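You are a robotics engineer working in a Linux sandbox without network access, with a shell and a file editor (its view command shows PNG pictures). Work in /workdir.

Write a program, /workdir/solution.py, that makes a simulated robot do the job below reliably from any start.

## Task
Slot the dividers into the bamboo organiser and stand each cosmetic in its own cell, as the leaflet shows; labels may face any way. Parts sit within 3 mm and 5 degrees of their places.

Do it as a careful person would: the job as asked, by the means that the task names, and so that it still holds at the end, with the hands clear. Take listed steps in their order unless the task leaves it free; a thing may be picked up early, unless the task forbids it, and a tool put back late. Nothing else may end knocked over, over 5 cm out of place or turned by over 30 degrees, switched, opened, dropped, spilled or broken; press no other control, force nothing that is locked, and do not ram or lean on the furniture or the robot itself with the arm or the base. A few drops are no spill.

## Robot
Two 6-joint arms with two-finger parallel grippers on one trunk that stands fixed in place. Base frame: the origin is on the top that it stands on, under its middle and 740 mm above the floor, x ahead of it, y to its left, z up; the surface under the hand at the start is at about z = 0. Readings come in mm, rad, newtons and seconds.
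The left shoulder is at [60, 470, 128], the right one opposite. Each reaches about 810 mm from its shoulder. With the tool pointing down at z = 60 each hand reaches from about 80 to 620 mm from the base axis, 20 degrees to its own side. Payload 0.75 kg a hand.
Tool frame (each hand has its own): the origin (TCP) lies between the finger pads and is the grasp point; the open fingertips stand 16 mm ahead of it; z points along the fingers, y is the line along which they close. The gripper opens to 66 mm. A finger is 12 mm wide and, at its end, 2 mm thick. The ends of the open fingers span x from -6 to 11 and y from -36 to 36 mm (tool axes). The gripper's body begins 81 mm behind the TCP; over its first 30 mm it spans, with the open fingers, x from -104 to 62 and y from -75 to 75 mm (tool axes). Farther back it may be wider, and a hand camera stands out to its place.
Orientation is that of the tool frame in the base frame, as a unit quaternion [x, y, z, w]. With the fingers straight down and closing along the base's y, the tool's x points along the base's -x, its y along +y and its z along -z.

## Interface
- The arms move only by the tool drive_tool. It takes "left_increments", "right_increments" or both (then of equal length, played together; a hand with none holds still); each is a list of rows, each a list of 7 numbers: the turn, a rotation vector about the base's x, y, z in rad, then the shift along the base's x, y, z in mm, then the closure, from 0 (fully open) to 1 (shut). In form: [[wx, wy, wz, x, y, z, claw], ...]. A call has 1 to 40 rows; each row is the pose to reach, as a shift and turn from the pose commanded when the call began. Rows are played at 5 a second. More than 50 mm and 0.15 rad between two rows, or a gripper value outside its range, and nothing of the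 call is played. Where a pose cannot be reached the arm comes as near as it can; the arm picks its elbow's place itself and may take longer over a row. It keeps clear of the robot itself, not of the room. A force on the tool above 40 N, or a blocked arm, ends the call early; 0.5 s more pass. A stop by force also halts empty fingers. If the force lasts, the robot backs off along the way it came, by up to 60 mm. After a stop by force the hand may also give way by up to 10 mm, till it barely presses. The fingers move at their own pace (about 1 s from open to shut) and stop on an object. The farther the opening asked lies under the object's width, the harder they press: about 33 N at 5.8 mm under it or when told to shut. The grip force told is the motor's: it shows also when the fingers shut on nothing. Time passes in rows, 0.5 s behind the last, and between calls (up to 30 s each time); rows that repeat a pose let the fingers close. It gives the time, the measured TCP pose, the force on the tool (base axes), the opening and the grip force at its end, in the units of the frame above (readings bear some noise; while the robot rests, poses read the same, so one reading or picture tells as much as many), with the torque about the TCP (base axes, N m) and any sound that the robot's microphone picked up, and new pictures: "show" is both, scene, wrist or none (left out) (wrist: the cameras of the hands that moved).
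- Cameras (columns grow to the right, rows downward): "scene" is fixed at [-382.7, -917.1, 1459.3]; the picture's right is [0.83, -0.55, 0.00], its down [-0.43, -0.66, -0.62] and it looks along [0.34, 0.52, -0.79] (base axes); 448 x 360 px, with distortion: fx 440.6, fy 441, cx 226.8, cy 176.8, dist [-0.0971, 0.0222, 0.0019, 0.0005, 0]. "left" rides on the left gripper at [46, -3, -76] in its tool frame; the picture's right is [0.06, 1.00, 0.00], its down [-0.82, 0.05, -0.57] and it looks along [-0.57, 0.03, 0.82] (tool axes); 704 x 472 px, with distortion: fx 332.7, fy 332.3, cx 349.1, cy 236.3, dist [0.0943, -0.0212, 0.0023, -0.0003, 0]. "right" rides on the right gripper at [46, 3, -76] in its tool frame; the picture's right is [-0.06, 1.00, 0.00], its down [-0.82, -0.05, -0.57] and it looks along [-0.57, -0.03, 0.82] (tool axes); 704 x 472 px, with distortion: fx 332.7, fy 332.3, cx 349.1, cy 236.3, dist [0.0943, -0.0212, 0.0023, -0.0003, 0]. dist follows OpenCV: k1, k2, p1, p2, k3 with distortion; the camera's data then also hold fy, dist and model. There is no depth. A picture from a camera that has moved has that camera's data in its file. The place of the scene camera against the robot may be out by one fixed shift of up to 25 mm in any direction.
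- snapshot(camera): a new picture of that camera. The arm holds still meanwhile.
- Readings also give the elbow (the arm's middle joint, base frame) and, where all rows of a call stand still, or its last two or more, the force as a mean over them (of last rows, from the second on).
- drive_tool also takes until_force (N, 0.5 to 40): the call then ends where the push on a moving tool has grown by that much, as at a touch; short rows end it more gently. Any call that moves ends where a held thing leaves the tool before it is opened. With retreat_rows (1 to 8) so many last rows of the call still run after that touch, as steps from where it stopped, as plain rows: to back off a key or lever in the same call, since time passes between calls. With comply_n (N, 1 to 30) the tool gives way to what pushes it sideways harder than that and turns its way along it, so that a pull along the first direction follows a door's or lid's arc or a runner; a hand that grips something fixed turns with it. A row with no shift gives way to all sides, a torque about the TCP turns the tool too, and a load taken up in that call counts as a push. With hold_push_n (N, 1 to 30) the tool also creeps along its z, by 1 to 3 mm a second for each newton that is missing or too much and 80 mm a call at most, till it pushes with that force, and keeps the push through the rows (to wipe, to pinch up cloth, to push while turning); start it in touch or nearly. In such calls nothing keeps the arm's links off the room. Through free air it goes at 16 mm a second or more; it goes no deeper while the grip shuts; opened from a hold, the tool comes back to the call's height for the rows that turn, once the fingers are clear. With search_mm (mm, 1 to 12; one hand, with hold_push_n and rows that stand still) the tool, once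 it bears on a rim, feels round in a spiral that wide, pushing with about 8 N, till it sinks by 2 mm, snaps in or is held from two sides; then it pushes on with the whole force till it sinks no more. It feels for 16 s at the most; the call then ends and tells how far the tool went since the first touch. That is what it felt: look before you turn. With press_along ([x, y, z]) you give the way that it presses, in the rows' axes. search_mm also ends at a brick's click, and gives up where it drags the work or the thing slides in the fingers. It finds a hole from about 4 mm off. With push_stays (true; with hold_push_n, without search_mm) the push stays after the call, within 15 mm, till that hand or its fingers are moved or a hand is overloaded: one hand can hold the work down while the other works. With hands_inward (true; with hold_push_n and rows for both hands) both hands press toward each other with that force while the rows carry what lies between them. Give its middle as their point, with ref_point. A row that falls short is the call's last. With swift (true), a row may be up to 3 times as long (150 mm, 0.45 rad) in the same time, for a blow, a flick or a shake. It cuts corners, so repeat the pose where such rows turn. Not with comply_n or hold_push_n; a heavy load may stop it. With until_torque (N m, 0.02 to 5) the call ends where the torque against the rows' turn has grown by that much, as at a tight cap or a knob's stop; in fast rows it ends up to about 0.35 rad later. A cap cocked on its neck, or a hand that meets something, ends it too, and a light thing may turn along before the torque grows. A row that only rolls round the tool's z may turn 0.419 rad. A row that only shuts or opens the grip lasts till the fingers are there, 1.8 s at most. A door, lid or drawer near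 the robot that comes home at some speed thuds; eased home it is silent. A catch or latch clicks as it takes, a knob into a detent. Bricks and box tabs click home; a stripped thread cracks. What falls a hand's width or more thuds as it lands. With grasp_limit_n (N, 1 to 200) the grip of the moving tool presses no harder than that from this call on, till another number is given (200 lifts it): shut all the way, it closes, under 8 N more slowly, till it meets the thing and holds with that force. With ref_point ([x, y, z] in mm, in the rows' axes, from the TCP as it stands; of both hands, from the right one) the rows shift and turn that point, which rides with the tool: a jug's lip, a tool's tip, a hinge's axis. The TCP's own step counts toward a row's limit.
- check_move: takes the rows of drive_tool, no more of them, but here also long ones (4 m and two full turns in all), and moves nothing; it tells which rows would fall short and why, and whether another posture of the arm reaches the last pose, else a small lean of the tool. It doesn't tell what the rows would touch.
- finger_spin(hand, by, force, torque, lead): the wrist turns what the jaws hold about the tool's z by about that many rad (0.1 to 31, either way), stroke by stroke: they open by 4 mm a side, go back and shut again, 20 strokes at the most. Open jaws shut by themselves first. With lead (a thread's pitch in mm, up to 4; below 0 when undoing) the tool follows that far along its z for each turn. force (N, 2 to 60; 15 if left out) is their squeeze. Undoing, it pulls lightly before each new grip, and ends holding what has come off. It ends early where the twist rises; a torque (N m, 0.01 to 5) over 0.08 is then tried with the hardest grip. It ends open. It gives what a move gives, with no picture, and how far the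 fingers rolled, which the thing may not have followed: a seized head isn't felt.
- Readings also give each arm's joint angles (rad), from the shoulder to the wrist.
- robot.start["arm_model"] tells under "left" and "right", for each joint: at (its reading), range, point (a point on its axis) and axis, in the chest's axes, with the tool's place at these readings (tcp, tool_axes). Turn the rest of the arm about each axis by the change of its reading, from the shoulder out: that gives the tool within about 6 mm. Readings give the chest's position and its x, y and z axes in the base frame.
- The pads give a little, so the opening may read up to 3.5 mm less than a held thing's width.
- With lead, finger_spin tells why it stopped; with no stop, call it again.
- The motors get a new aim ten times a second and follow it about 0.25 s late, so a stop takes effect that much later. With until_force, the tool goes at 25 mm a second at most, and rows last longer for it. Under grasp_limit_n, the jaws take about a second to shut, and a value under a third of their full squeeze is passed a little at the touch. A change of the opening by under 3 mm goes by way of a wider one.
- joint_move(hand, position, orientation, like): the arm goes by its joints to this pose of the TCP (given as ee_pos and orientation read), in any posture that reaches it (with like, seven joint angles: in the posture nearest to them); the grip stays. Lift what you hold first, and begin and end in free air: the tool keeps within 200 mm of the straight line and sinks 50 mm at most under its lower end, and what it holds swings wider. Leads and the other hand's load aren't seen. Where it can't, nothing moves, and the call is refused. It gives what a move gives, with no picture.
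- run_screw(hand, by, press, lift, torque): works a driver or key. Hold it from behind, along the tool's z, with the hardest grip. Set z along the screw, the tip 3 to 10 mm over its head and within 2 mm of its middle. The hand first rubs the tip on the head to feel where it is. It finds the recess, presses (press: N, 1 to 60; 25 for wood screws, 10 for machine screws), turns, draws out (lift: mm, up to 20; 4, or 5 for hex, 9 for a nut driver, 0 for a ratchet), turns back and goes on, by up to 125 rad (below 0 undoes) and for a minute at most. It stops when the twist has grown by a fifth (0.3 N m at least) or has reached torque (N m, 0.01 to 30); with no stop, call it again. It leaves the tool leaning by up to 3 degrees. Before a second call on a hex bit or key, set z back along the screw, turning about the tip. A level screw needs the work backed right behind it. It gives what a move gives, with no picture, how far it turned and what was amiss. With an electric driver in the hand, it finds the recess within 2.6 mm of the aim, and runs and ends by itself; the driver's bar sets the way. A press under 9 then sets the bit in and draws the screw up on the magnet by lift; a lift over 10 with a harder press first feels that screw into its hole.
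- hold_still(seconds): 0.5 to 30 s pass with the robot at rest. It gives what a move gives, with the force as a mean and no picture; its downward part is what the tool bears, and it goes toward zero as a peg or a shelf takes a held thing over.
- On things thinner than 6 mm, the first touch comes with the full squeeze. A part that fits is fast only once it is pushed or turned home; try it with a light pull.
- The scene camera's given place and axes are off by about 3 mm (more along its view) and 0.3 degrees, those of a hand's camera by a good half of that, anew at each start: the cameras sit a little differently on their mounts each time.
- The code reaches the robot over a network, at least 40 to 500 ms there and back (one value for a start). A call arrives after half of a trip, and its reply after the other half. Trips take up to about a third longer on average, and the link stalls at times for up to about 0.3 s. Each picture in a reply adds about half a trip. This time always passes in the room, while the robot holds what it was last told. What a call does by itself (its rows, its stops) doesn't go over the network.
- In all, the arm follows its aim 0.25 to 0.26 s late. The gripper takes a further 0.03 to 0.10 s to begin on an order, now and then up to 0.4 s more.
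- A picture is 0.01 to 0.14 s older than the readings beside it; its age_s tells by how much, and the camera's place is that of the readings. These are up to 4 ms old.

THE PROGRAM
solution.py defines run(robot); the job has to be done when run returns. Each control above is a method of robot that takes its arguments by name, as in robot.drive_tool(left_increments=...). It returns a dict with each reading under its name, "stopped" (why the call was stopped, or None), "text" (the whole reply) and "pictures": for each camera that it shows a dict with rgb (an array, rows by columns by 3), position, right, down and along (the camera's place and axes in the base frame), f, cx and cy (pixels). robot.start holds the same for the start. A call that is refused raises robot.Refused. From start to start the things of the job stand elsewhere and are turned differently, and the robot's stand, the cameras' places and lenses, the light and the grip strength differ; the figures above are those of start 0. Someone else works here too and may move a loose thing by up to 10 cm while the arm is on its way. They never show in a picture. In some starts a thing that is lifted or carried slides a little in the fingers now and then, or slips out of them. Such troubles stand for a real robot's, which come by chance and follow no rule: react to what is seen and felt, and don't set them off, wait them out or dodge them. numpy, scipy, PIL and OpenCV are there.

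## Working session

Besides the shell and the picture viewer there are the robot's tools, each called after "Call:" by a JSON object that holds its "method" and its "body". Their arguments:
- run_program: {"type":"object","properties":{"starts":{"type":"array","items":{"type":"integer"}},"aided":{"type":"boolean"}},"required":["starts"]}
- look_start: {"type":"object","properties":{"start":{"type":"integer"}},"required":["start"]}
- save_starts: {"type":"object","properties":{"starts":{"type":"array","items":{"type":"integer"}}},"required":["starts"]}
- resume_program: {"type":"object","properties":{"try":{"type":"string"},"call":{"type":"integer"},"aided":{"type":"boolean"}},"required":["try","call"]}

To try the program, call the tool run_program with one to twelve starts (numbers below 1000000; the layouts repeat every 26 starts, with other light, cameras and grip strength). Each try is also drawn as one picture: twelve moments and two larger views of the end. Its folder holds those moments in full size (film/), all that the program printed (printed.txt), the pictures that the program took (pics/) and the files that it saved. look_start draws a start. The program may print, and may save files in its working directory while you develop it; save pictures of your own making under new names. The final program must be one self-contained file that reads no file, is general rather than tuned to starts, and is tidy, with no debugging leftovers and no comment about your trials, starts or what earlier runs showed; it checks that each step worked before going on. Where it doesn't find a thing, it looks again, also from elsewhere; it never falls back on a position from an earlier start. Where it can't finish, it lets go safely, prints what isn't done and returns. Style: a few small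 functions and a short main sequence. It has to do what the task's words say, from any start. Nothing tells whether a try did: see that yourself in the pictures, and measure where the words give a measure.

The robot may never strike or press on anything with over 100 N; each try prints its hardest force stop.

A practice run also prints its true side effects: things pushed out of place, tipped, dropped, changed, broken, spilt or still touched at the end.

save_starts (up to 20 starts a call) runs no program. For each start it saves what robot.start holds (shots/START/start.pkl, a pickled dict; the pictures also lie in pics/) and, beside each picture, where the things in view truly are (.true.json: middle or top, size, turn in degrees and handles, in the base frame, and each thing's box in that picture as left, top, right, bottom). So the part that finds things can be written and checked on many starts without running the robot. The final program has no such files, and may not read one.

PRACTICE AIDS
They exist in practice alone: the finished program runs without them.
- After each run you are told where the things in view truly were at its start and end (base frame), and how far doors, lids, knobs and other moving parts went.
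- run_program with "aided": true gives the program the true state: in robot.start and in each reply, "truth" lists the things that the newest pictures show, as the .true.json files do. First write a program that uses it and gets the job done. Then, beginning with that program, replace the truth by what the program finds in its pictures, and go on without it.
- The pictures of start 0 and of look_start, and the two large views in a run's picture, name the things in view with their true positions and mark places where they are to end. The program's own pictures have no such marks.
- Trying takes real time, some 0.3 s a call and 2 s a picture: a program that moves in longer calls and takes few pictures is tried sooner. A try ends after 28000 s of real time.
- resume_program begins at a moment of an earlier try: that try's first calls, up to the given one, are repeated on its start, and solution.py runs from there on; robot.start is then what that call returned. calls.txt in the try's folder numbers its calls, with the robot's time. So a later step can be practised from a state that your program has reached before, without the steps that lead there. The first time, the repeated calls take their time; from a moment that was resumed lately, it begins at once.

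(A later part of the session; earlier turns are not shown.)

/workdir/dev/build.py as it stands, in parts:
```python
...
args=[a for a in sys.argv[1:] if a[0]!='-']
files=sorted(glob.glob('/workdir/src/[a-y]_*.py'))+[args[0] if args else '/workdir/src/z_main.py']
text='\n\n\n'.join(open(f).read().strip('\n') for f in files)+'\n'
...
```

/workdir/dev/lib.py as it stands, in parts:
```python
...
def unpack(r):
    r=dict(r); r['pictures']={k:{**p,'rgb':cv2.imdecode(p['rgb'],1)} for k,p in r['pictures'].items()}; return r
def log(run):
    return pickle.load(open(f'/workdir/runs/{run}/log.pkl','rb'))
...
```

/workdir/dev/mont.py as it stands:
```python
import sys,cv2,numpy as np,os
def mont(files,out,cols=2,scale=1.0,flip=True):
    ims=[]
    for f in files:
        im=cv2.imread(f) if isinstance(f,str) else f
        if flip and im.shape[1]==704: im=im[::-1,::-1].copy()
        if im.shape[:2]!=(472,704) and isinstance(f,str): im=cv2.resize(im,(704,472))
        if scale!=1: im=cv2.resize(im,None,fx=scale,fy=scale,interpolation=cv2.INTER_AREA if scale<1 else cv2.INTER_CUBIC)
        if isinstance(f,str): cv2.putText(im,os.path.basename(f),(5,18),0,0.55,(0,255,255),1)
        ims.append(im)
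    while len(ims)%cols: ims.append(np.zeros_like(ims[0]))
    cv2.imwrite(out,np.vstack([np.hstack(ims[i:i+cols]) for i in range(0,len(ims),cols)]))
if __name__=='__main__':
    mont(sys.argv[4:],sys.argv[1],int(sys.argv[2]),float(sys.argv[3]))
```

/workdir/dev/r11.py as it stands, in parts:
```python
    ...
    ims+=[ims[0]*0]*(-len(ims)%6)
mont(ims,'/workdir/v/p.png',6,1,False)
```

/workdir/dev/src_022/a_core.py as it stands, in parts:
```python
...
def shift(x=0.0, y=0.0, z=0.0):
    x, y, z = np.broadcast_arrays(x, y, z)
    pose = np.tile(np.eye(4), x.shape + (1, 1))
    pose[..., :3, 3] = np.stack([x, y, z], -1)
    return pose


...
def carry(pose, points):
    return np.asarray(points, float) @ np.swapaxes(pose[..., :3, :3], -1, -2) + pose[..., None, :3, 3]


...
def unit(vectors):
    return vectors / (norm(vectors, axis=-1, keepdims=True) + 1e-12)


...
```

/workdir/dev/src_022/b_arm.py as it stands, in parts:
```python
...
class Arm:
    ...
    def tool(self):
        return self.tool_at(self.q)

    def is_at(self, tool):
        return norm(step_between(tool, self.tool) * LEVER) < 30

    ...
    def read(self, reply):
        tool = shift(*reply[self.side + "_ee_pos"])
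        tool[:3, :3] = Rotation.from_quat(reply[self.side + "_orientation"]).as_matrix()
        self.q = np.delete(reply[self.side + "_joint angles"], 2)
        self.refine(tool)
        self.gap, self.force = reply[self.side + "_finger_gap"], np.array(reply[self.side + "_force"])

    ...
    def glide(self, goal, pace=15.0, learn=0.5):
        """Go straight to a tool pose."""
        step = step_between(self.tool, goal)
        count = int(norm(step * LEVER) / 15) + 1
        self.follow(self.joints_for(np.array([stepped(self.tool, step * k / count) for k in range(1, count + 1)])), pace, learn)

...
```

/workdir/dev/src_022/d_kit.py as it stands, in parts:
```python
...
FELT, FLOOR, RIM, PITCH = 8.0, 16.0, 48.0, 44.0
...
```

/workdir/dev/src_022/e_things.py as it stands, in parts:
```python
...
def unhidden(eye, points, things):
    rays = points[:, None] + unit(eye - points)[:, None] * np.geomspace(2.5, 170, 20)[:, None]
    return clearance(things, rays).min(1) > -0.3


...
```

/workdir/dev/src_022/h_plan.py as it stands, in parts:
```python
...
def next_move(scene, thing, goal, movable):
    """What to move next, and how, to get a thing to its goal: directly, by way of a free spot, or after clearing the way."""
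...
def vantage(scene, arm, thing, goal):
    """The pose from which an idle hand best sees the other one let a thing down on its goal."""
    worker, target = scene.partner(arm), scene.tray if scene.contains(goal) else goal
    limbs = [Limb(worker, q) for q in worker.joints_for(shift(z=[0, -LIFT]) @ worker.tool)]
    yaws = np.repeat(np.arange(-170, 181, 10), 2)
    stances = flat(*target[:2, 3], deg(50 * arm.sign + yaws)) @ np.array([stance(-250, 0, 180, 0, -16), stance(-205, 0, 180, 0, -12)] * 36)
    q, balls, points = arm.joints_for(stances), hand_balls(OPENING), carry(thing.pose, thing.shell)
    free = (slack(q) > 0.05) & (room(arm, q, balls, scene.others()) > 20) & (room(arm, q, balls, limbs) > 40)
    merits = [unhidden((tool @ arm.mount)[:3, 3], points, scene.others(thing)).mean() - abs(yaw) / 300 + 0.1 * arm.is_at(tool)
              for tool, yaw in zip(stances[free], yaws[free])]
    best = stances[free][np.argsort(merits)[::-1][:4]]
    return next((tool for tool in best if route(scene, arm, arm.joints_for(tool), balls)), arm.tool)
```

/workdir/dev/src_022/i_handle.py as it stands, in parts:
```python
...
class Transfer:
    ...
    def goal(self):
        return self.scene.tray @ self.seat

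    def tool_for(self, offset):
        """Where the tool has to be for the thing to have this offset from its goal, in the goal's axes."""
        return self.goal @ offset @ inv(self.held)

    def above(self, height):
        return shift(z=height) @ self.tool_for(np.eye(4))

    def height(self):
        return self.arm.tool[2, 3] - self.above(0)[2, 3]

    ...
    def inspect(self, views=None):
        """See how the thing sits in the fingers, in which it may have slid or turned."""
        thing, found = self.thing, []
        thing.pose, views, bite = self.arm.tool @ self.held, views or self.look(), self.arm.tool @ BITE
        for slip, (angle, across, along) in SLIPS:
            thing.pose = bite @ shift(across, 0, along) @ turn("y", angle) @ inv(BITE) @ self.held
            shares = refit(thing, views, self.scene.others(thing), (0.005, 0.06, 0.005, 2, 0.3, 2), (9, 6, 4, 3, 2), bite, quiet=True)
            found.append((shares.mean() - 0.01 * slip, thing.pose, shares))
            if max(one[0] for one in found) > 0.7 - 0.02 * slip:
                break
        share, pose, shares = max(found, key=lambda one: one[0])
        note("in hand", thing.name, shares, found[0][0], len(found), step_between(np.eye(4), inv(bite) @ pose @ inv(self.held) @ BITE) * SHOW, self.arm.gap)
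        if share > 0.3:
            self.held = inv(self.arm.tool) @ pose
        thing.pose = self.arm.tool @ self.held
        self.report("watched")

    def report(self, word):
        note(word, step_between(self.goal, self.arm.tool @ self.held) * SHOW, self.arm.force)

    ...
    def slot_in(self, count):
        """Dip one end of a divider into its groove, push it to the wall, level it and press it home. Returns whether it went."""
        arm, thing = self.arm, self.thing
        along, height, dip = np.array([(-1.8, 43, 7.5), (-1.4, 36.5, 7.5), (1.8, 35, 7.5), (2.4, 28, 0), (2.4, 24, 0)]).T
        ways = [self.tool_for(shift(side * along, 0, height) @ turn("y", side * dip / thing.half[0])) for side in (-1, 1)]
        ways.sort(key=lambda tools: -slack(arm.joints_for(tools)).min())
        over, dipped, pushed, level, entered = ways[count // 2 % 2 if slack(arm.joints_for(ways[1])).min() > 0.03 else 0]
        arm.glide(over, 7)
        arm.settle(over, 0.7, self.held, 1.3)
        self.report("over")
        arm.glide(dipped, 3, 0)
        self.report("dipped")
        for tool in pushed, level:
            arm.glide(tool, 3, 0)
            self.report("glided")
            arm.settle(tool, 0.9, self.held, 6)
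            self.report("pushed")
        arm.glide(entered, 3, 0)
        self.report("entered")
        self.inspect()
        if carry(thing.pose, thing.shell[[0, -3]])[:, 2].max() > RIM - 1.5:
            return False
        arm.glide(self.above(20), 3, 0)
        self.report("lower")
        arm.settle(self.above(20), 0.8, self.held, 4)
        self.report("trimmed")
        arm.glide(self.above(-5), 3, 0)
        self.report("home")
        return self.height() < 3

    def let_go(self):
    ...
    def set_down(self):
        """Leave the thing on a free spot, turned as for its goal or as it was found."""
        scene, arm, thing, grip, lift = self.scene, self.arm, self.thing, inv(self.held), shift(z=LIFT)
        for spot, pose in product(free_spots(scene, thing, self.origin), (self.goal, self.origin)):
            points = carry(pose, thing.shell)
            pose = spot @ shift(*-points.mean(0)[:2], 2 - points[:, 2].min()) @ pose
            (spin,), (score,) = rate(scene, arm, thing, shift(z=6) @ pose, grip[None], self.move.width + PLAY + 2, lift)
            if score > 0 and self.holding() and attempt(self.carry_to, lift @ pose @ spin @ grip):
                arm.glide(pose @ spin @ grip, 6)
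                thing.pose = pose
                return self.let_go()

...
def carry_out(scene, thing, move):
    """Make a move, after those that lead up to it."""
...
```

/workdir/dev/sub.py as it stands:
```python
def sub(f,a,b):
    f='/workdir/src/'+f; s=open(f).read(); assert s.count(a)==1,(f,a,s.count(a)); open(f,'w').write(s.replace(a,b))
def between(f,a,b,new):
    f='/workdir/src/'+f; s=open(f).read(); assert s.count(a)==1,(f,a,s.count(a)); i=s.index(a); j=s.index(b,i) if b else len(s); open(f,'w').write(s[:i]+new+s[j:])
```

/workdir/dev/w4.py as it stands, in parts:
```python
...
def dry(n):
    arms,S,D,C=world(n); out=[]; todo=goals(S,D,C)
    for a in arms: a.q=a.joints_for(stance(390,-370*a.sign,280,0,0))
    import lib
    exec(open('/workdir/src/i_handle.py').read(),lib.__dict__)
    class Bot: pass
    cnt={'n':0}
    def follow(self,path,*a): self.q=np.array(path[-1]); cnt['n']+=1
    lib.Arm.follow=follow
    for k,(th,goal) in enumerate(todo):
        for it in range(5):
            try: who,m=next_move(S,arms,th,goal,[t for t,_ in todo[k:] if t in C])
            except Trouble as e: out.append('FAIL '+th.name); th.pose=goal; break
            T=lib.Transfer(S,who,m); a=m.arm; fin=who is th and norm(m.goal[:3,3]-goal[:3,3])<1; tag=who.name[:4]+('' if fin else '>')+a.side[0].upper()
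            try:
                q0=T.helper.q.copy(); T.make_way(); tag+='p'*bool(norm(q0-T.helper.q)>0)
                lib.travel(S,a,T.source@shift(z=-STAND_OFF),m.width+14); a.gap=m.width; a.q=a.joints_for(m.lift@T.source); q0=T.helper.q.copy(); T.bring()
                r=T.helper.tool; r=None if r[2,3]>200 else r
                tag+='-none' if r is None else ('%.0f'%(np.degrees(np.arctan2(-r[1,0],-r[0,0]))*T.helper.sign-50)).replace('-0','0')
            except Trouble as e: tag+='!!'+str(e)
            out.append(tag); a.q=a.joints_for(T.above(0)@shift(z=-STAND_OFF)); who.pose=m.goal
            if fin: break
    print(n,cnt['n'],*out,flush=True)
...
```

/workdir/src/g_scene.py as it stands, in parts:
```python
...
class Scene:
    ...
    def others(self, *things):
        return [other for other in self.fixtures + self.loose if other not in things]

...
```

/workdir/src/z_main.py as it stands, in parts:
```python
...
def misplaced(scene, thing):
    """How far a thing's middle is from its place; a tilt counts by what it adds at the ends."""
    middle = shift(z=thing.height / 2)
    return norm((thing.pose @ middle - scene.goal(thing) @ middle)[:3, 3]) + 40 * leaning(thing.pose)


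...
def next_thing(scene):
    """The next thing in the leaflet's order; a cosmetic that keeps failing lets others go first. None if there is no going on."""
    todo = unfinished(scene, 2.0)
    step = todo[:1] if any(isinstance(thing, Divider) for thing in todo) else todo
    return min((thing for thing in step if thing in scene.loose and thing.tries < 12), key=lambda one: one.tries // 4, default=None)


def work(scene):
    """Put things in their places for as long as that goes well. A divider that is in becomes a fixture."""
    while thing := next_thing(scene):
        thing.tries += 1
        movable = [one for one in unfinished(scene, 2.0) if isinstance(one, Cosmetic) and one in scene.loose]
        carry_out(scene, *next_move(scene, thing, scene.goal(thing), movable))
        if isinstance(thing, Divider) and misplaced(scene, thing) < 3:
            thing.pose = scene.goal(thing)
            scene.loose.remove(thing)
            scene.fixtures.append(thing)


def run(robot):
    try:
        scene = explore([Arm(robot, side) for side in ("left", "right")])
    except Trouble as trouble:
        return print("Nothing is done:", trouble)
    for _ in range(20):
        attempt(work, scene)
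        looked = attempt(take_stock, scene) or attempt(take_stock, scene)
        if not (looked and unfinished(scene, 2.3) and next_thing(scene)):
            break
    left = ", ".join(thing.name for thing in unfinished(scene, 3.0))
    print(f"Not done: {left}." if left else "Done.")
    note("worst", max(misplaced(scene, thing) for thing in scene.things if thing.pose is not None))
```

```bash
cd /workdir; export OMP_NUM_THREADS=1 OPENBLAS_NUM_THREADS=1; cat > dev/r20.py <<'E'
from lib import *
from mont import mont
d=log(sys.argv[1]); ims=[]
box=list(map(int,sys.argv[2].split(','))); s=float(sys.argv[3])
for k in map(int,sys.argv[5:]):
    for p in unpack(d['calls'][k-1][2])['pictures'].values():
        im=np.uint8(255*(p['rgb'][::-1,::-1,::-1]/255)**.7)[box[1]:box[3],box[0]:box[2]]
        im=cv2.resize(im,None,fx=s,fy=s,interpolation=cv2.INTER_CUBIC); cv2.putText(im,str(k),(5,25),0,.8,(0,255,255),2); ims.append(im)
mont(ims,'/workdir/v/p.png',int(sys.argv[4]),1,False)
E
python dev/r20.py 023_start140 0,0,704,472 1 2 151 152 119 120; sed -n 148,164p runs/023_start140/calls.txt | cut -c1-150
```

```text
148 349.9 s drive_tool
149 354.5 s drive_tool
150 356.4 s drive_tool
151 356.6 s snapshot
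152 357.1 s snapshot
153 360.1 s drive_tool
154 361.7 s drive_tool
155 363.3 s drive_tool
156 364.9 s drive_tool
157 366.5 s drive_tool
158 368.2 s drive_tool
159 370.0 s drive_tool
160 371.6 s drive_tool
161 374.8 s drive_tool
162 377.5 s drive_tool
163 377.9 s snapshot
164 378.4 s snapshot
```

View /workdir/v/p.png

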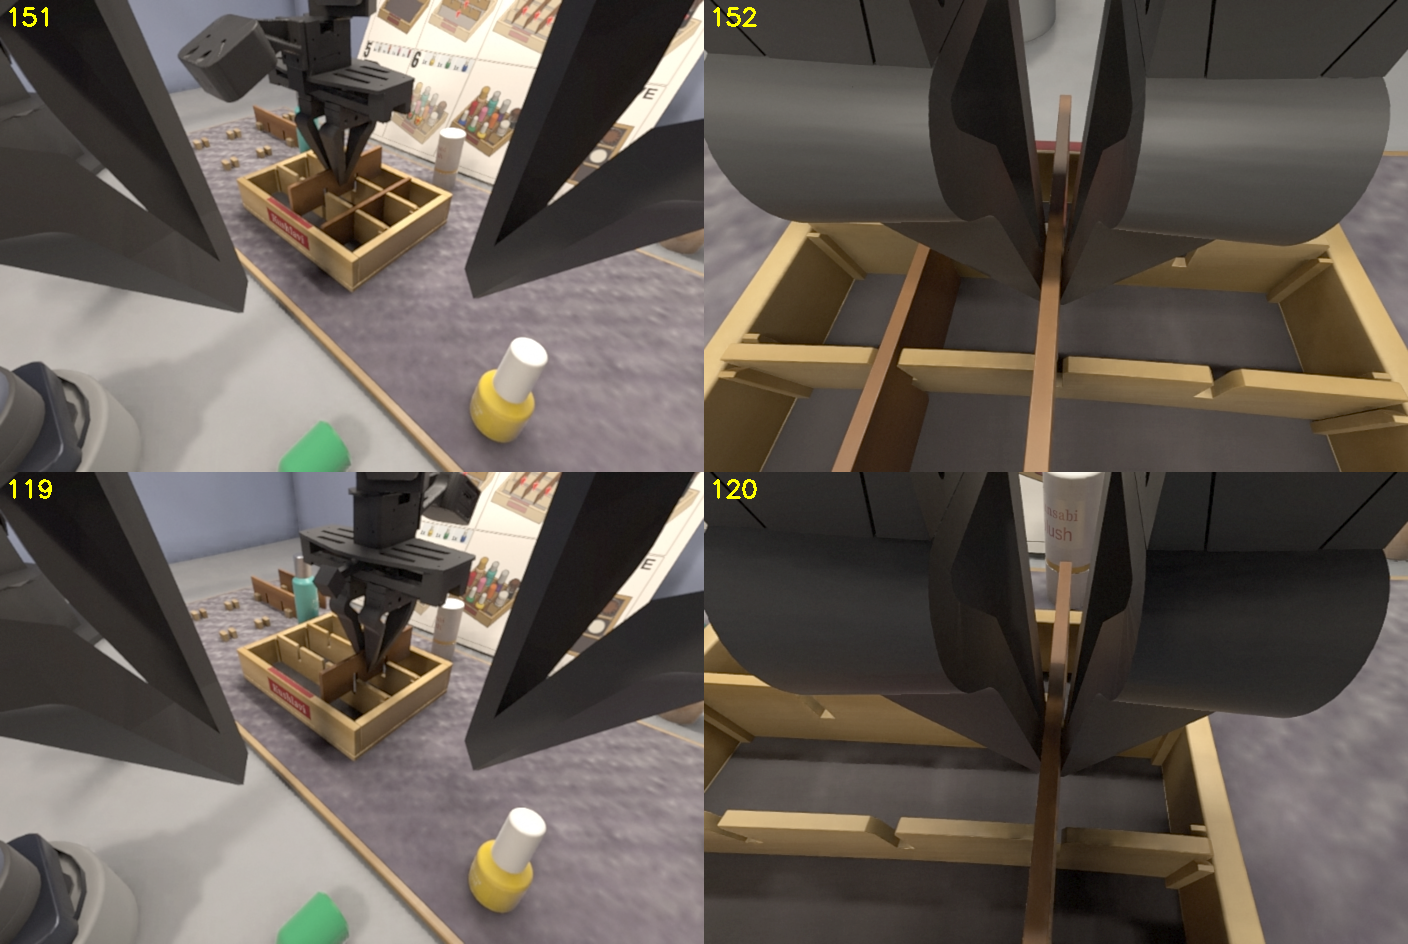

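```bash
cd /workdir; export OMP_NUM_THREADS=1 OPENBLAS_NUM_THREADS=1; python dev/r20.py 023_start140 230,130,460,300 3 2 151 178 199 222; cp v/p.png v/p1.png; python dev/r20.py 023_start140 270,300,430,472 3 4 120 152 179 200 223 244 265 286
```

```text
(no output)
```

View /workdir/v/p1.png

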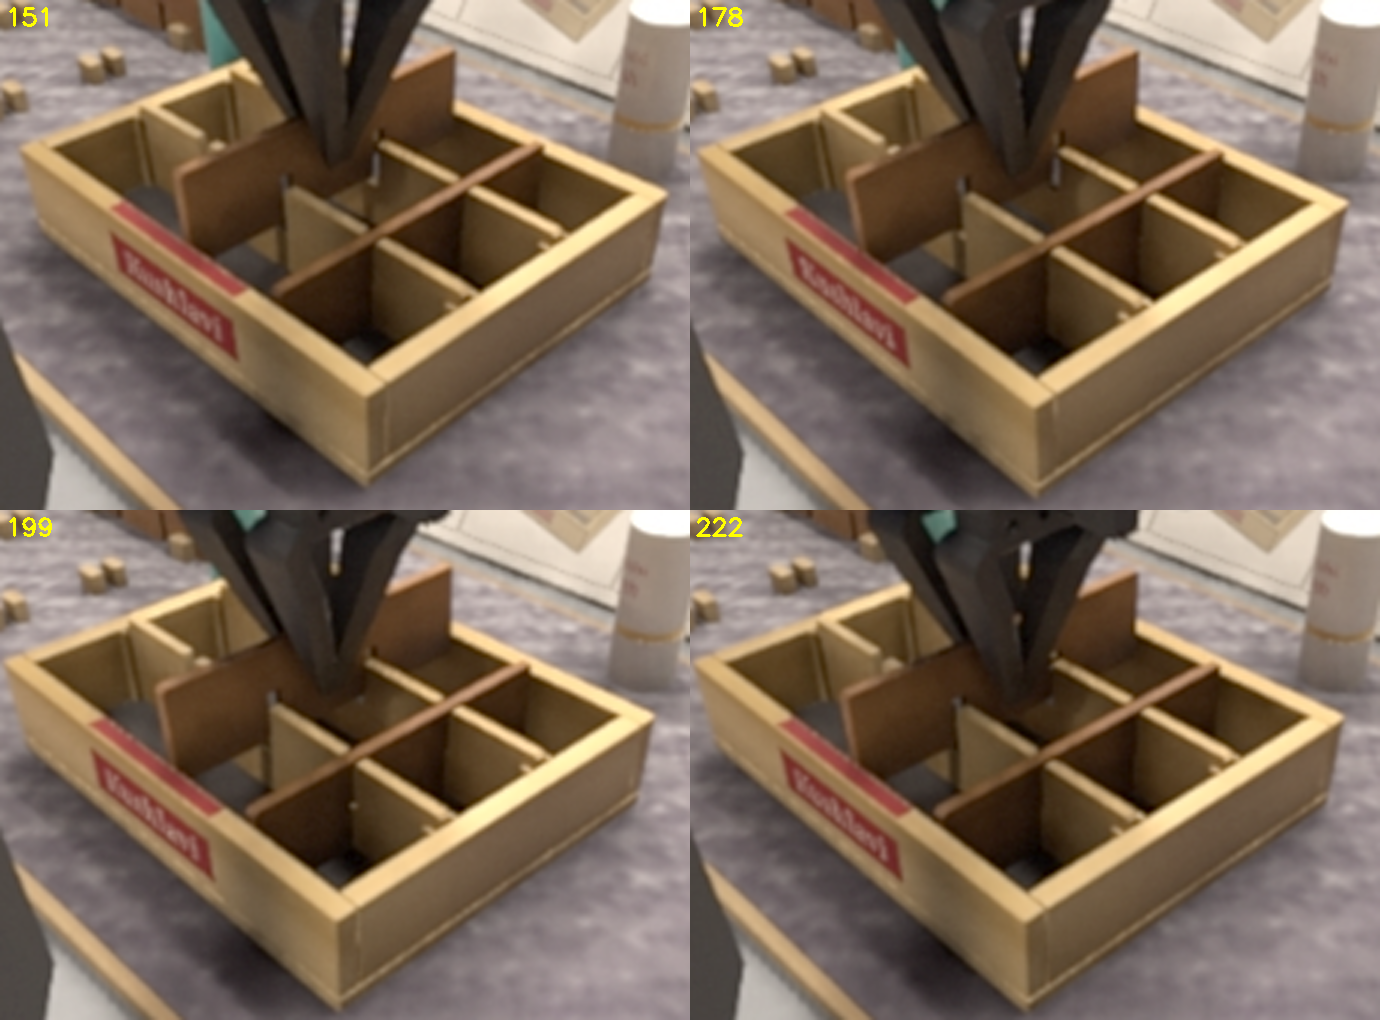

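View /workdir/v/p.png

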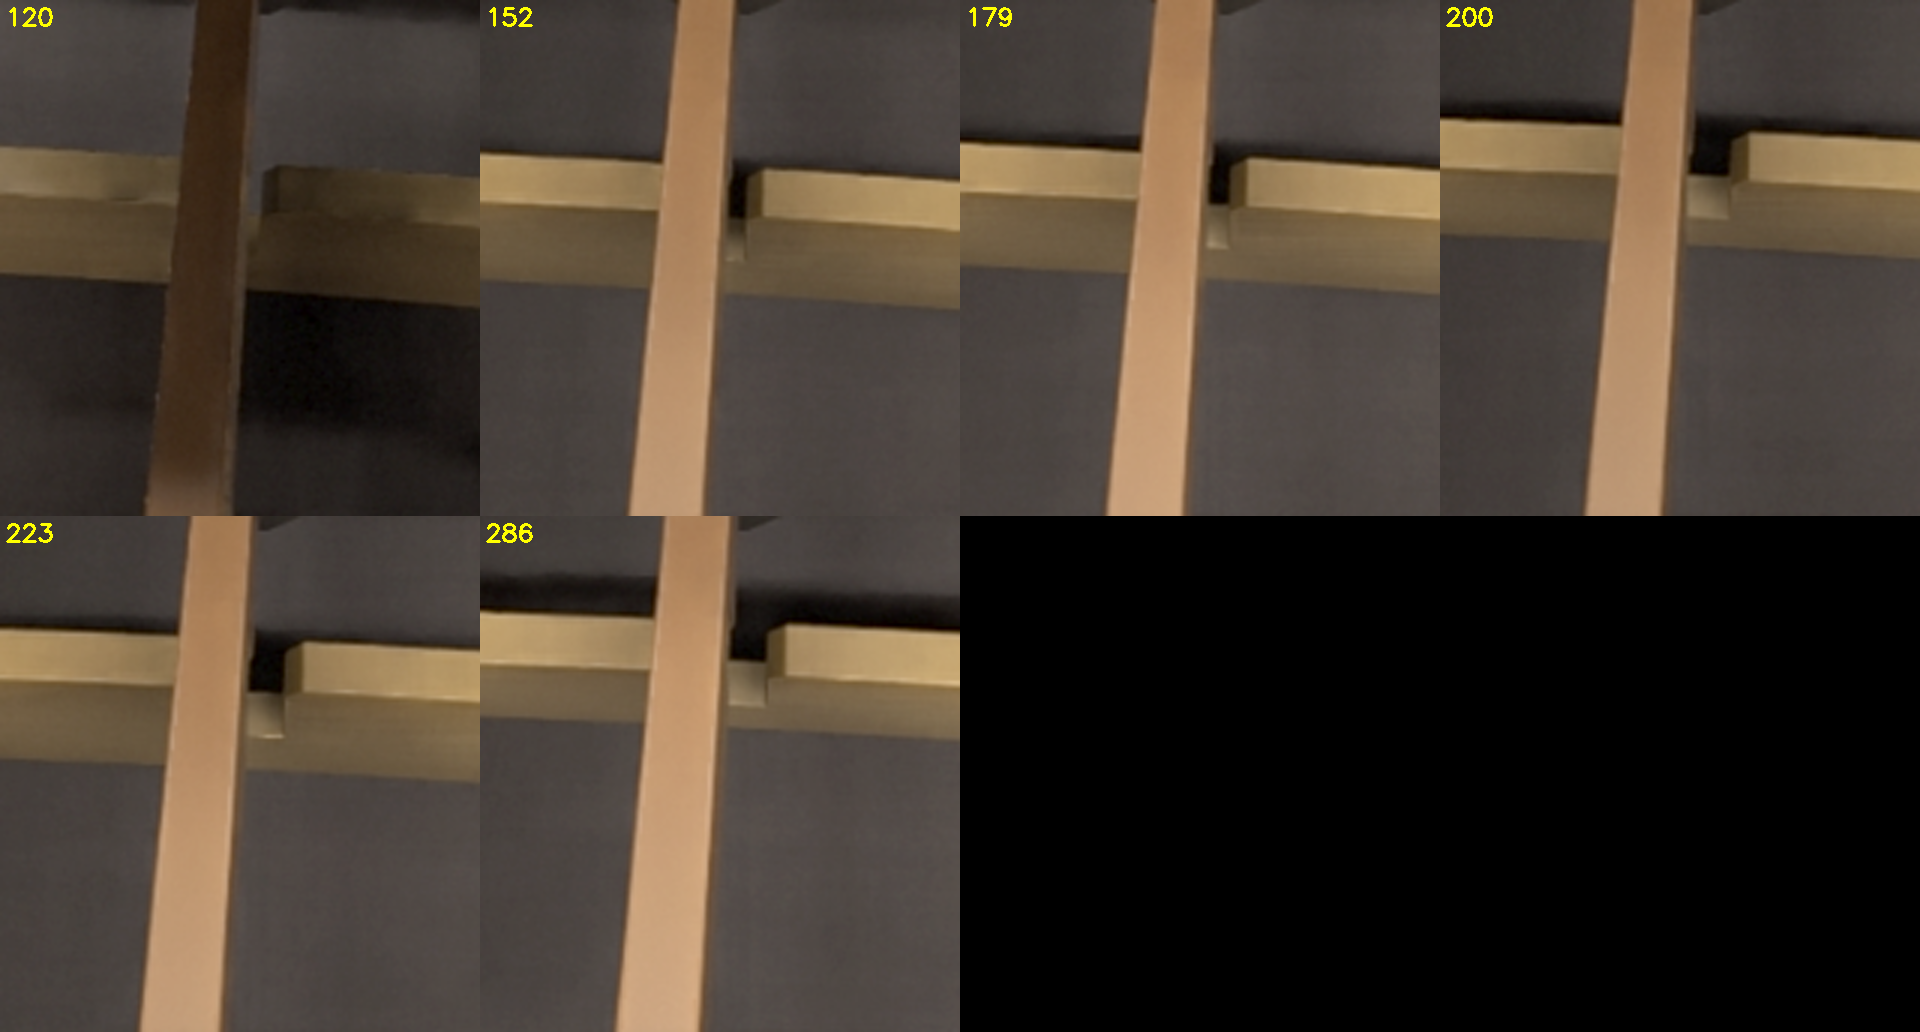

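```bash
cd /workdir; cat > dev/r21.py <<'E'
import glob,re,sys,numpy as np
rows=[]
for f in sorted(glob.glob('runs/0[12]*/notes.txt')):
    L=open(f).read().split('\n'); kind=None; k=0; last={}
    for i,l in enumerate(L):
        if 'MOVE' in l:
            kind=l.split('MOVE ')[1].split(' [')[0]; arm=re.findall(r"'(left|right)'",l)[-1] if re.findall(r"'(left|right)'",l) else '?'; n=0
        m=re.match(r'\[\d+\] (\w+) \[([^\]]*)\] \[([^\]]*)\]',l)
        if m: last[m[1]]=(np.array(m[2].split(),float),np.array(m[3].split(),float))
        if m and m[1]=='home' and 'trimmed' in last:
            n+=1
            rows.append((f[5:-10],kind,arm,n,last['trimmed'][0],last['home'][0],last['home'][1]))
np.set_printoptions(precision=1,suppress=True,linewidth=200)
for kind in('long divider','short divider'):
    R=[r for r in rows if r[1]==kind]; print(kind,len(R),'blocked',sum(r[5][5]>3 for r in R))
    for r in R:
        if r[5][5]>3: print(r[0],r[2],r[3],r[4],r[5],r[6])
    ok=np.array([r[5] for r in R if r[5][5]<3]); print(ok.mean(0),ok.std(0))
    ok=np.array([r[4] for r in R if r[5][5]<3]); print(ok.mean(0),ok.std(0))
E
python dev/r21.py; grep -c BLOCKED runs/0[12]*/notes.txt | grep -v ':0'
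```

```text
long divider 43 blocked 0
[-0.1 -0.2 -0.   0.4 -0.4  0.2] [0.2 0.1 0.1 0.7 0.5 1. ]
[ 0.   0.  -0.   0.1  0.  20.5] [0.2 0.3 0.1 0.4 0.4 1.2]
short divider 65 blocked 13
021_start102 left 1 [-0.1 -0.  -0.1 -0.5 -0.1 23.8] [-0.6 -0.2 -0.2 -1.  -2.9  3.7] [ 1.1 -4.5  7.7]
021_start102 left 2 [ 0.1 -0.2 -0.  -0.2 -0.4 21.5] [-0.4 -0.4 -0.1  0.1 -2.1  3.5] [-0.3 -1.3  5.5]
022_start15 left 1 [ 0.3 -0.3  0.1 -0.1  0.6 21. ] [-1.  -0.4  0.2  0.7 -1.4 13.4] [-5.5  8.3 11.7]
022_start60 left 1 [ 0.1  0.  -0.  -0.4 -0.7 18.5] [-1.1 -0.7 -0.1  0.8 -3.1 15.6] [-4.7  5.2 17.1]
023_start140 left 1 [ 0.3 -0.4 -0.3 -1.  -0.3 21.3] [-1.3 -0.8  0.1  1.2 -3.1 14. ] [-5.8 10.1 16.7]
023_start140 left 2 [ 0.7 -0.4  0.  -0.4  0.2 22.1] [-1.2 -0.7 -0.2  1.4 -3.3 14.5] [-2.1  6.4 19.6]
023_start140 left 3 [-0.1  0.3 -0.1  0.6  0.1 21.1] [-1.  -0.8 -0.1  3.1 -1.6 13.8] [-5.8 10.7 20.2]
023_start140 left 4 [-0.7  0.5  0.2  0.7 -0.2 20.4] [-1.4 -0.7  0.2  2.8 -3.  15.2] [-2.8  5.2 21.9]
023_start140 left 5 [-0.1  0.2 -0.   0.6 -0.1 22.1] [-1.2 -0.8  0.3  2.9 -2.6 14.6] [-4.8 10.4 19. ]
023_start140 left 6 [-0.3  0.6  0.1  0.7  0.2 21.6] [-1.3 -0.7  0.1  2.9 -3.1 13.5] [-3.5  8.8 18.1]
023_start140 left 7 [-0.2  0.6 -0.  -0.6  0.  20.8] [-1.3 -0.7 -0.2  1.6 -4.4  9.3] [-0.3  5.2 14.6]
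023_start140 left 1 [ 0.2  0.2 -0.2  0.2  0.5 21.1] [-1.1 -0.8  0.1  3.  -2.7 11.9] [-5.   9.  19.8]
023_start144 left 1 [-0.1 -0.  -0.1  0.3 -0.5 20.2] [-1.4 -0.8 -0.2  1.2 -3.6 15.2] [-4.7  6.8 17.4]
[-0.2 -0.1 -0.   0.2 -0.6 -0. ] [0.2 0.2 0.1 0.6 0.7 1. ]
[ 0.  -0.1  0.  -0.2  0.  20.3] [0.2 0.4 0.1 0.4 0.4 1.5]
runs/013_start0/notes.txt:6
runs/013_start3/notes.txt:4
runs/013_start5/notes.txt:4
runs/015_start0/notes.txt:4
runs/015_start3/notes.txt:3
runs/015_start7/notes.txt:1
runs/016_start0/notes.txt:4
runs/016_start2/notes.txt:1
runs/016_start5/notes.txt:1
runs/017_start0/notes.txt:6
runs/017_start17/notes.txt:1
runs/017_start2/notes.txt:1
runs/017_start5/notes.txt:2
runs/018_start30/notes.txt:2
runs/018_start36/notes.txt:2
runs/018_start37/notes.txt:1
runs/018_start38/notes.txt:2
runs/021_start100/notes.txt:2
runs/021_start102/notes.txt:10
runs/021_start103/notes.txt:1
runs/021_start106/notes.txt:1
runs/022_start15/notes.txt:3
runs/022_start53/notes.txt:1
runs/022_start60/notes.txt:2
runs/023_start130/notes.txt:1
runs/023_start132/notes.txt:2
runs/023_start140/notes.txt:10
runs/023_start144/notes.txt:2
```

```bash
cd /workdir; cp -r src dev/src_023; cat > dev/e1.py <<'E'
from sub import *
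sub('i_handle.py','''        arm.glide(self.above(-5), 3, 0)
        self.report("home")
        return self.height() < 3
''','''        return self.press_home()

    def press_home(self):
        """Press a divider down, easing it sideways while it catches on the mouths of the slots. Returns whether it went."""
        for sway in 0, 2, 3, 4, 5:
            drift = (inv(self.goal) @ self.arm.tool @ self.held)[1, 3]
            self.arm.glide(self.tool_for(shift(0, -np.copysign(sway, drift), 9)), 3, 0)
            self.report("swayed")
            if self.height() < 12.5:
                self.arm.glide(self.above(-5), 3, 0)
                break
        self.report("home")
        return self.height() < 5
''')
sub('i_handle.py','''            points = carry(pose, thing.shell)
            pose = spot''','''            points = np.vstack([carry(pose, thing.shell), carry(pose @ grip, [(0, 0, 17)])])
            pose = spot''')
sub('i_handle.py','shares.mean() - 0.01 * slip,','shares.mean() - 0.06 * (slip > 0) - 0.005 * slip,')
between('h_plan.py','    merits = [unhidden(','    return next((tool for tool in best','''
    def merit(tool, yaw):
        eye = (tool @ arm.mount)[:3, 3]
        sees_slip = isinstance(thing, Cosmetic) * abs(unit(eye - worker.tool[:3, 3]) @ worker.tool[:3, 1])
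        return unhidden(eye, points, scene.others(thing)).mean() + 0.5 * sees_slip - abs(yaw) / 300 + 0.1 * arm.is_at(tool)

    best = stances[free][np.argsort([*map(merit, stances[free], yaws[free])])[::-1][:4]]
''')
between('z_main.py','def work(scene):','def run(robot):','''def advance(scene, thing):
    """Move a thing once, after clearing away unfinished cosmetics, or close neighbours, that are in the way."""
    for _ in range(4):
        movable = [one for one in scene.loose if isinstance(one, Cosmetic)
                   and (misplaced(scene, one) > 2 or norm((one.pose - thing.pose)[:2, 3]) < PITCH - 2)]
        first, move = next_move(scene, thing, scene.goal(thing), movable)
        carry_out(scene, first, move)
        if first is thing:
            return


def work(scene):
    """Put things in their places for as long as that goes well. A divider that is in becomes a fixture."""
    while thing := next_thing(scene):
        thing.tries += 1
        advance(scene, thing)
        if isinstance(thing, Divider) and misplaced(scene, thing) < 3:
            thing.pose = scene.goal(thing)
            scene.loose.remove(thing)
            scene.fixtures.append(thing)


''')
E
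cat dev/sub.py; cd dev; python e1.py; cd ..; diff dev/src_023/h_plan.py src/h_plan.py; cat dev/build.py; cat dev/r16.py
```

```text
def sub(f,a,b):
    f='/workdir/src/'+f; s=open(f).read(); assert s.count(a)==1,(f,a,s.count(a)); open(f,'w').write(s.replace(a,b))
def between(f,a,b,new):
    f='/workdir/src/'+f; s=open(f).read(); assert s.count(a)==1,(f,a,s.count(a)); i=s.index(a); j=s.index(b,i) if b else len(s); open(f,'w').write(s[:i]+new+s[j:])
244,246c244,250
<     merits = [unhidden((tool @ arm.mount)[:3, 3], points, scene.others(thing)).mean() - abs(yaw) / 300 + 0.1 * arm.is_at(tool)
<               for tool, yaw in zip(stances[free], yaws[free])]
<     best = stances[free][np.argsort(merits)[::-1][:4]]
---
> 
>     def merit(tool, yaw):
>         eye = (tool @ arm.mount)[:3, 3]
>         sees_slip = isinstance(thing, Cosmetic) * abs(unit(eye - worker.tool[:3, 3]) @ worker.tool[:3, 1])
>         return unhidden(eye, points, scene.others(thing)).mean() + 0.5 * sees_slip - abs(yaw) / 300 + 0.1 * arm.is_at(tool)
> 
>     best = stances[free][np.argsort([*map(merit, stances[free], yaws[free])])[::-1][:4]]
"""build.py [main file] [--final]: concatenate the modules into solution.py"""
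import sys,glob,re
args=[a for a in sys.argv[1:] if a[0]!='-']
files=sorted(glob.glob('/workdir/src/[a-y]_*.py'))+[args[0] if args else '/workdir/src/z_main.py']
text='\n\n\n'.join(open(f).read().strip('\n') for f in files)+'\n'
if '--final' in sys.argv: text=re.sub(r'(?m)^ *note\(.*\n','',text)
else:
    res=[a[9:].split(':') for a in sys.argv if a.startswith('--resume=')]
    text+='RESUME = %r\n'%((res[0][0],int(res[0][1])) if res else None,)+open('/workdir/dev/wrap.py').read()
    for a in sys.argv:
        if a.startswith('--hook='): text+=open('/workdir/dev/%s.py'%a[7:]).read()
compile(text,'solution.py','exec'); open('/workdir/solution.py','w').write(text); print(len(text.splitlines()),'lines')
from lib import *
import lib
arms,S,V,R=load('023_start136'); S.find_missing(S.first)
for t in S.things: t.pose=S.goal(t)
for k in range(5,16)[int(sys.argv[1])::2]:
    t=S.things[k]; S.loose=S.things[:k+1] if sys.argv[2]=='0' else list(S.things); out=[]; r=20-t.profile[1][t.profile[0]<60].max()
    for x,y in [(1,1),(1,0),(1,-1),(0,-1),(-1,-1),(-1,0),(-1,1),(0,1)]:
        t.pose=S.goal(t)@shift(r*x,r*y); m=plan(S,t,S.goal(t)); s='%.0f'%m.score if m else 'X'
        if not m:
            near=sorted([o for o in S.loose[5:] if o is not t],key=lambda o:o.distance(t.pose[None,:3,3]+(0,0,40))[0])[:4]
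            s+='('+''.join('1' if plan(S,t,S.goal(t),ignore=[o]) else '0' for o in near)+')'
        out.append(s)
    t.pose=S.goal(t); print('%02d'%k,t.name,*out,flush=True)
```

```bash
cd /workdir; grep -n "press_home" -r src; grep -n "sees_slip" src/h_plan.py; grep -n "def advance" src/z_main.py; grep -n "0.06 \* (slip" src/i_handle.py; cat dev/both.sh; cat dev/wrap.py
```

```text
src/i_handle.py:186:        return self.press_home()
src/i_handle.py:188:    def press_home(self):
247:        sees_slip = isinstance(thing, Cosmetic) * abs(unit(eye - worker.tool[:3, 3]) @ worker.tool[:3, 1])
248:        return unhidden(eye, points, scene.others(thing)).mean() + 0.5 * sees_slip - abs(yaw) / 300 + 0.1 * arm.is_at(tool)
73:def advance(scene, thing):
135:            found.append((shares.mean() - 0.06 * (slip > 0) - 0.005 * slip, thing.pose, shares))
export OMP_NUM_THREADS=1 OPENBLAS_NUM_THREADS=1
s=$1; shift; timeout 570 python dev/$s 0 "$@" > v/a.txt 2>&1 & timeout 570 python dev/$s 1 "$@" > v/b.txt 2>&1; wait; sort v/a.txt v/b.txt


# ---------------------------------------------------------------- development log
import pickle as _pickle, time as _time, traceback as _traceback
_run = run


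def _packed(reply):
    out = dict(reply)
    out["pictures"] = {k: {**p, "rgb": cv2.imencode(".png", p["rgb"])[1]} for k, p in (reply.get("pictures") or {}).items()}
    return out


def _unpacked(reply):
    return {**reply, "pictures": {k: {**p, "rgb": cv2.imdecode(p["rgb"], 1)} for k, p in reply["pictures"].items()}}


class _Logged:
    def __init__(self, robot):
        self._robot, self.start, self.Refused, self.calls, self.old = robot, robot.start, robot.Refused, [], []
        if RESUME:
            past = _pickle.load(open("/workdir/runs/%s/log.pkl" % RESUME[0], "rb"))
            self.start, self.old = _unpacked(past["start"]), past["calls"][:RESUME[1]]

    def __getattr__(self, name):
        def call(**args):
            if len(self.calls) < len(self.old):
                old = self.old[len(self.calls)]
                assert old[0] == name, ("replay differs", len(self.calls), old[0], name)
                self.calls.append(old)
                return _unpacked(old[2])
            reply = getattr(self._robot, name)(**args)
            self.calls.append((name, args, _packed(reply)))
            return reply
        return call


_NOTES = []


SHOW = np.array([57.3, 57.3, 57.3, 1, 1, 1])


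def note(*words, skip=False):
    if skip: return
    _NOTES.append("[%d] " % len(_LOG.calls) + " ".join(np.array2string(w, precision=2, suppress_small=True, max_line_width=250) if isinstance(w, np.ndarray) else "%.2f" % w if isinstance(w, float) else str(w) for w in words))


def run(robot):
    global _LOG
    _LOG = _Logged(robot)
    began = _time.process_time(), _time.time()
    try:
        _run(_LOG)
    except Exception:
        _NOTES.append(_traceback.format_exc())
        print(_traceback.format_exc()[-200:])
    finally:
        print("calls %d pics %d cpu %.0f real %.0f" % (len(_LOG.calls), sum(len(c[2]["pictures"]) for c in _LOG.calls), _time.process_time() - began[0], _time.time() - began[1]))
        _pickle.dump(dict(start=_packed(robot.start), calls=_LOG.calls), open("log.pkl", "wb"))
        open("notes.txt", "w").write("\n".join(_NOTES) + "\n")
```

```bash
cd /workdir; export OMP_NUM_THREADS=1 OPENBLAS_NUM_THREADS=1; time bash dev/both.sh r16.py 1 2>&1 | sort
```

```text
05 primer 40 40 40 38 37 37 38 40
06 face mist 43 43 43 43 42 42 42 43
07 lip gloss 41 41 41 39 36 35 37 39
08 kabuki brush 36 37 37 37 36 34 35 34
09 red lipstick 32 28 X(1111) 27 32 30 32 32
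10 pink lipstick X(1110) 27 X(1110) 25 30 27 30 25
11 orange lipstick 21 27 X(1110) 29 30 29 30 27
12 blush stick 16 27 32 32 32 32 32 28
13 blue nail varnish 37 35 36 36 36 38 38 38
14 green nail varnish 34 34 36 36 36 36 37 36
15 yellow nail varnish 35 35 37 38 38 38 38 36
real	3m44.136s
user	3m56.093s
sys	1m30.473s
```

```bash
cd /workdir; python dev/build.py; cat dev/ends.py
```

```text
1660 lines
"""True end positions as reported: five dividers, eleven cosmetics."""
import numpy as np
ENDS={
'017_start5':"318 -30 274 -30 295 -74 296 -30 296 14 340 34 339 -7 339 -51 340 -96 295 35 295 -9 296 -51 295 -96 253 37 251 -10 251 -52",
'017_start17':"367 18 323 18 346 -26 346 18 346 62 390 85 389 41 390 -4 390 -46 346 87 345 40 345 -3 346 -47 301 85 301 42 302 -4",
'017_start2':"366 18 323 18 345 -26 345 18 345 62 387 86 387 40 390 -3 388 -47 344 86 346 42 344 -3 345 -47 301 85 301 40 300 -3",
'017_start14':"365 72 321 73 343 29 343 72 344 116 387 139 386 95 387 51 389 8 342 139 340 95 342 50 343 7 298 139 297 95 300 51",
'017_start3':"366 70 322 70 344 25 343 70 344 114 388 135 388 90 388 49 387 4 345 135 344 93 343 49 341 3 300 137 298 92 299 48",
}
def true_offsets(run,yaw=None):
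    a=np.array(ENDS[run].split(),float).reshape(-1,2); d,c=a[:5],a[5:]
    centre=d.mean(0)
    if yaw is None:
        nom=np.round((d-centre)/22)*22; e=d-centre-nom
        yaw=(nom[:,0]*e[:,1]-nom[:,1]*e[:,0]).sum()/(nom**2).sum()
    R=np.array([[np.cos(yaw),-np.sin(yaw)],[np.sin(yaw),np.cos(yaw)]])
    cells=np.array([(44*(1-k//4),44*(1.5-k%4)) for k in range(11)])
    return (c-centre)@R-cells,centre,yaw
```

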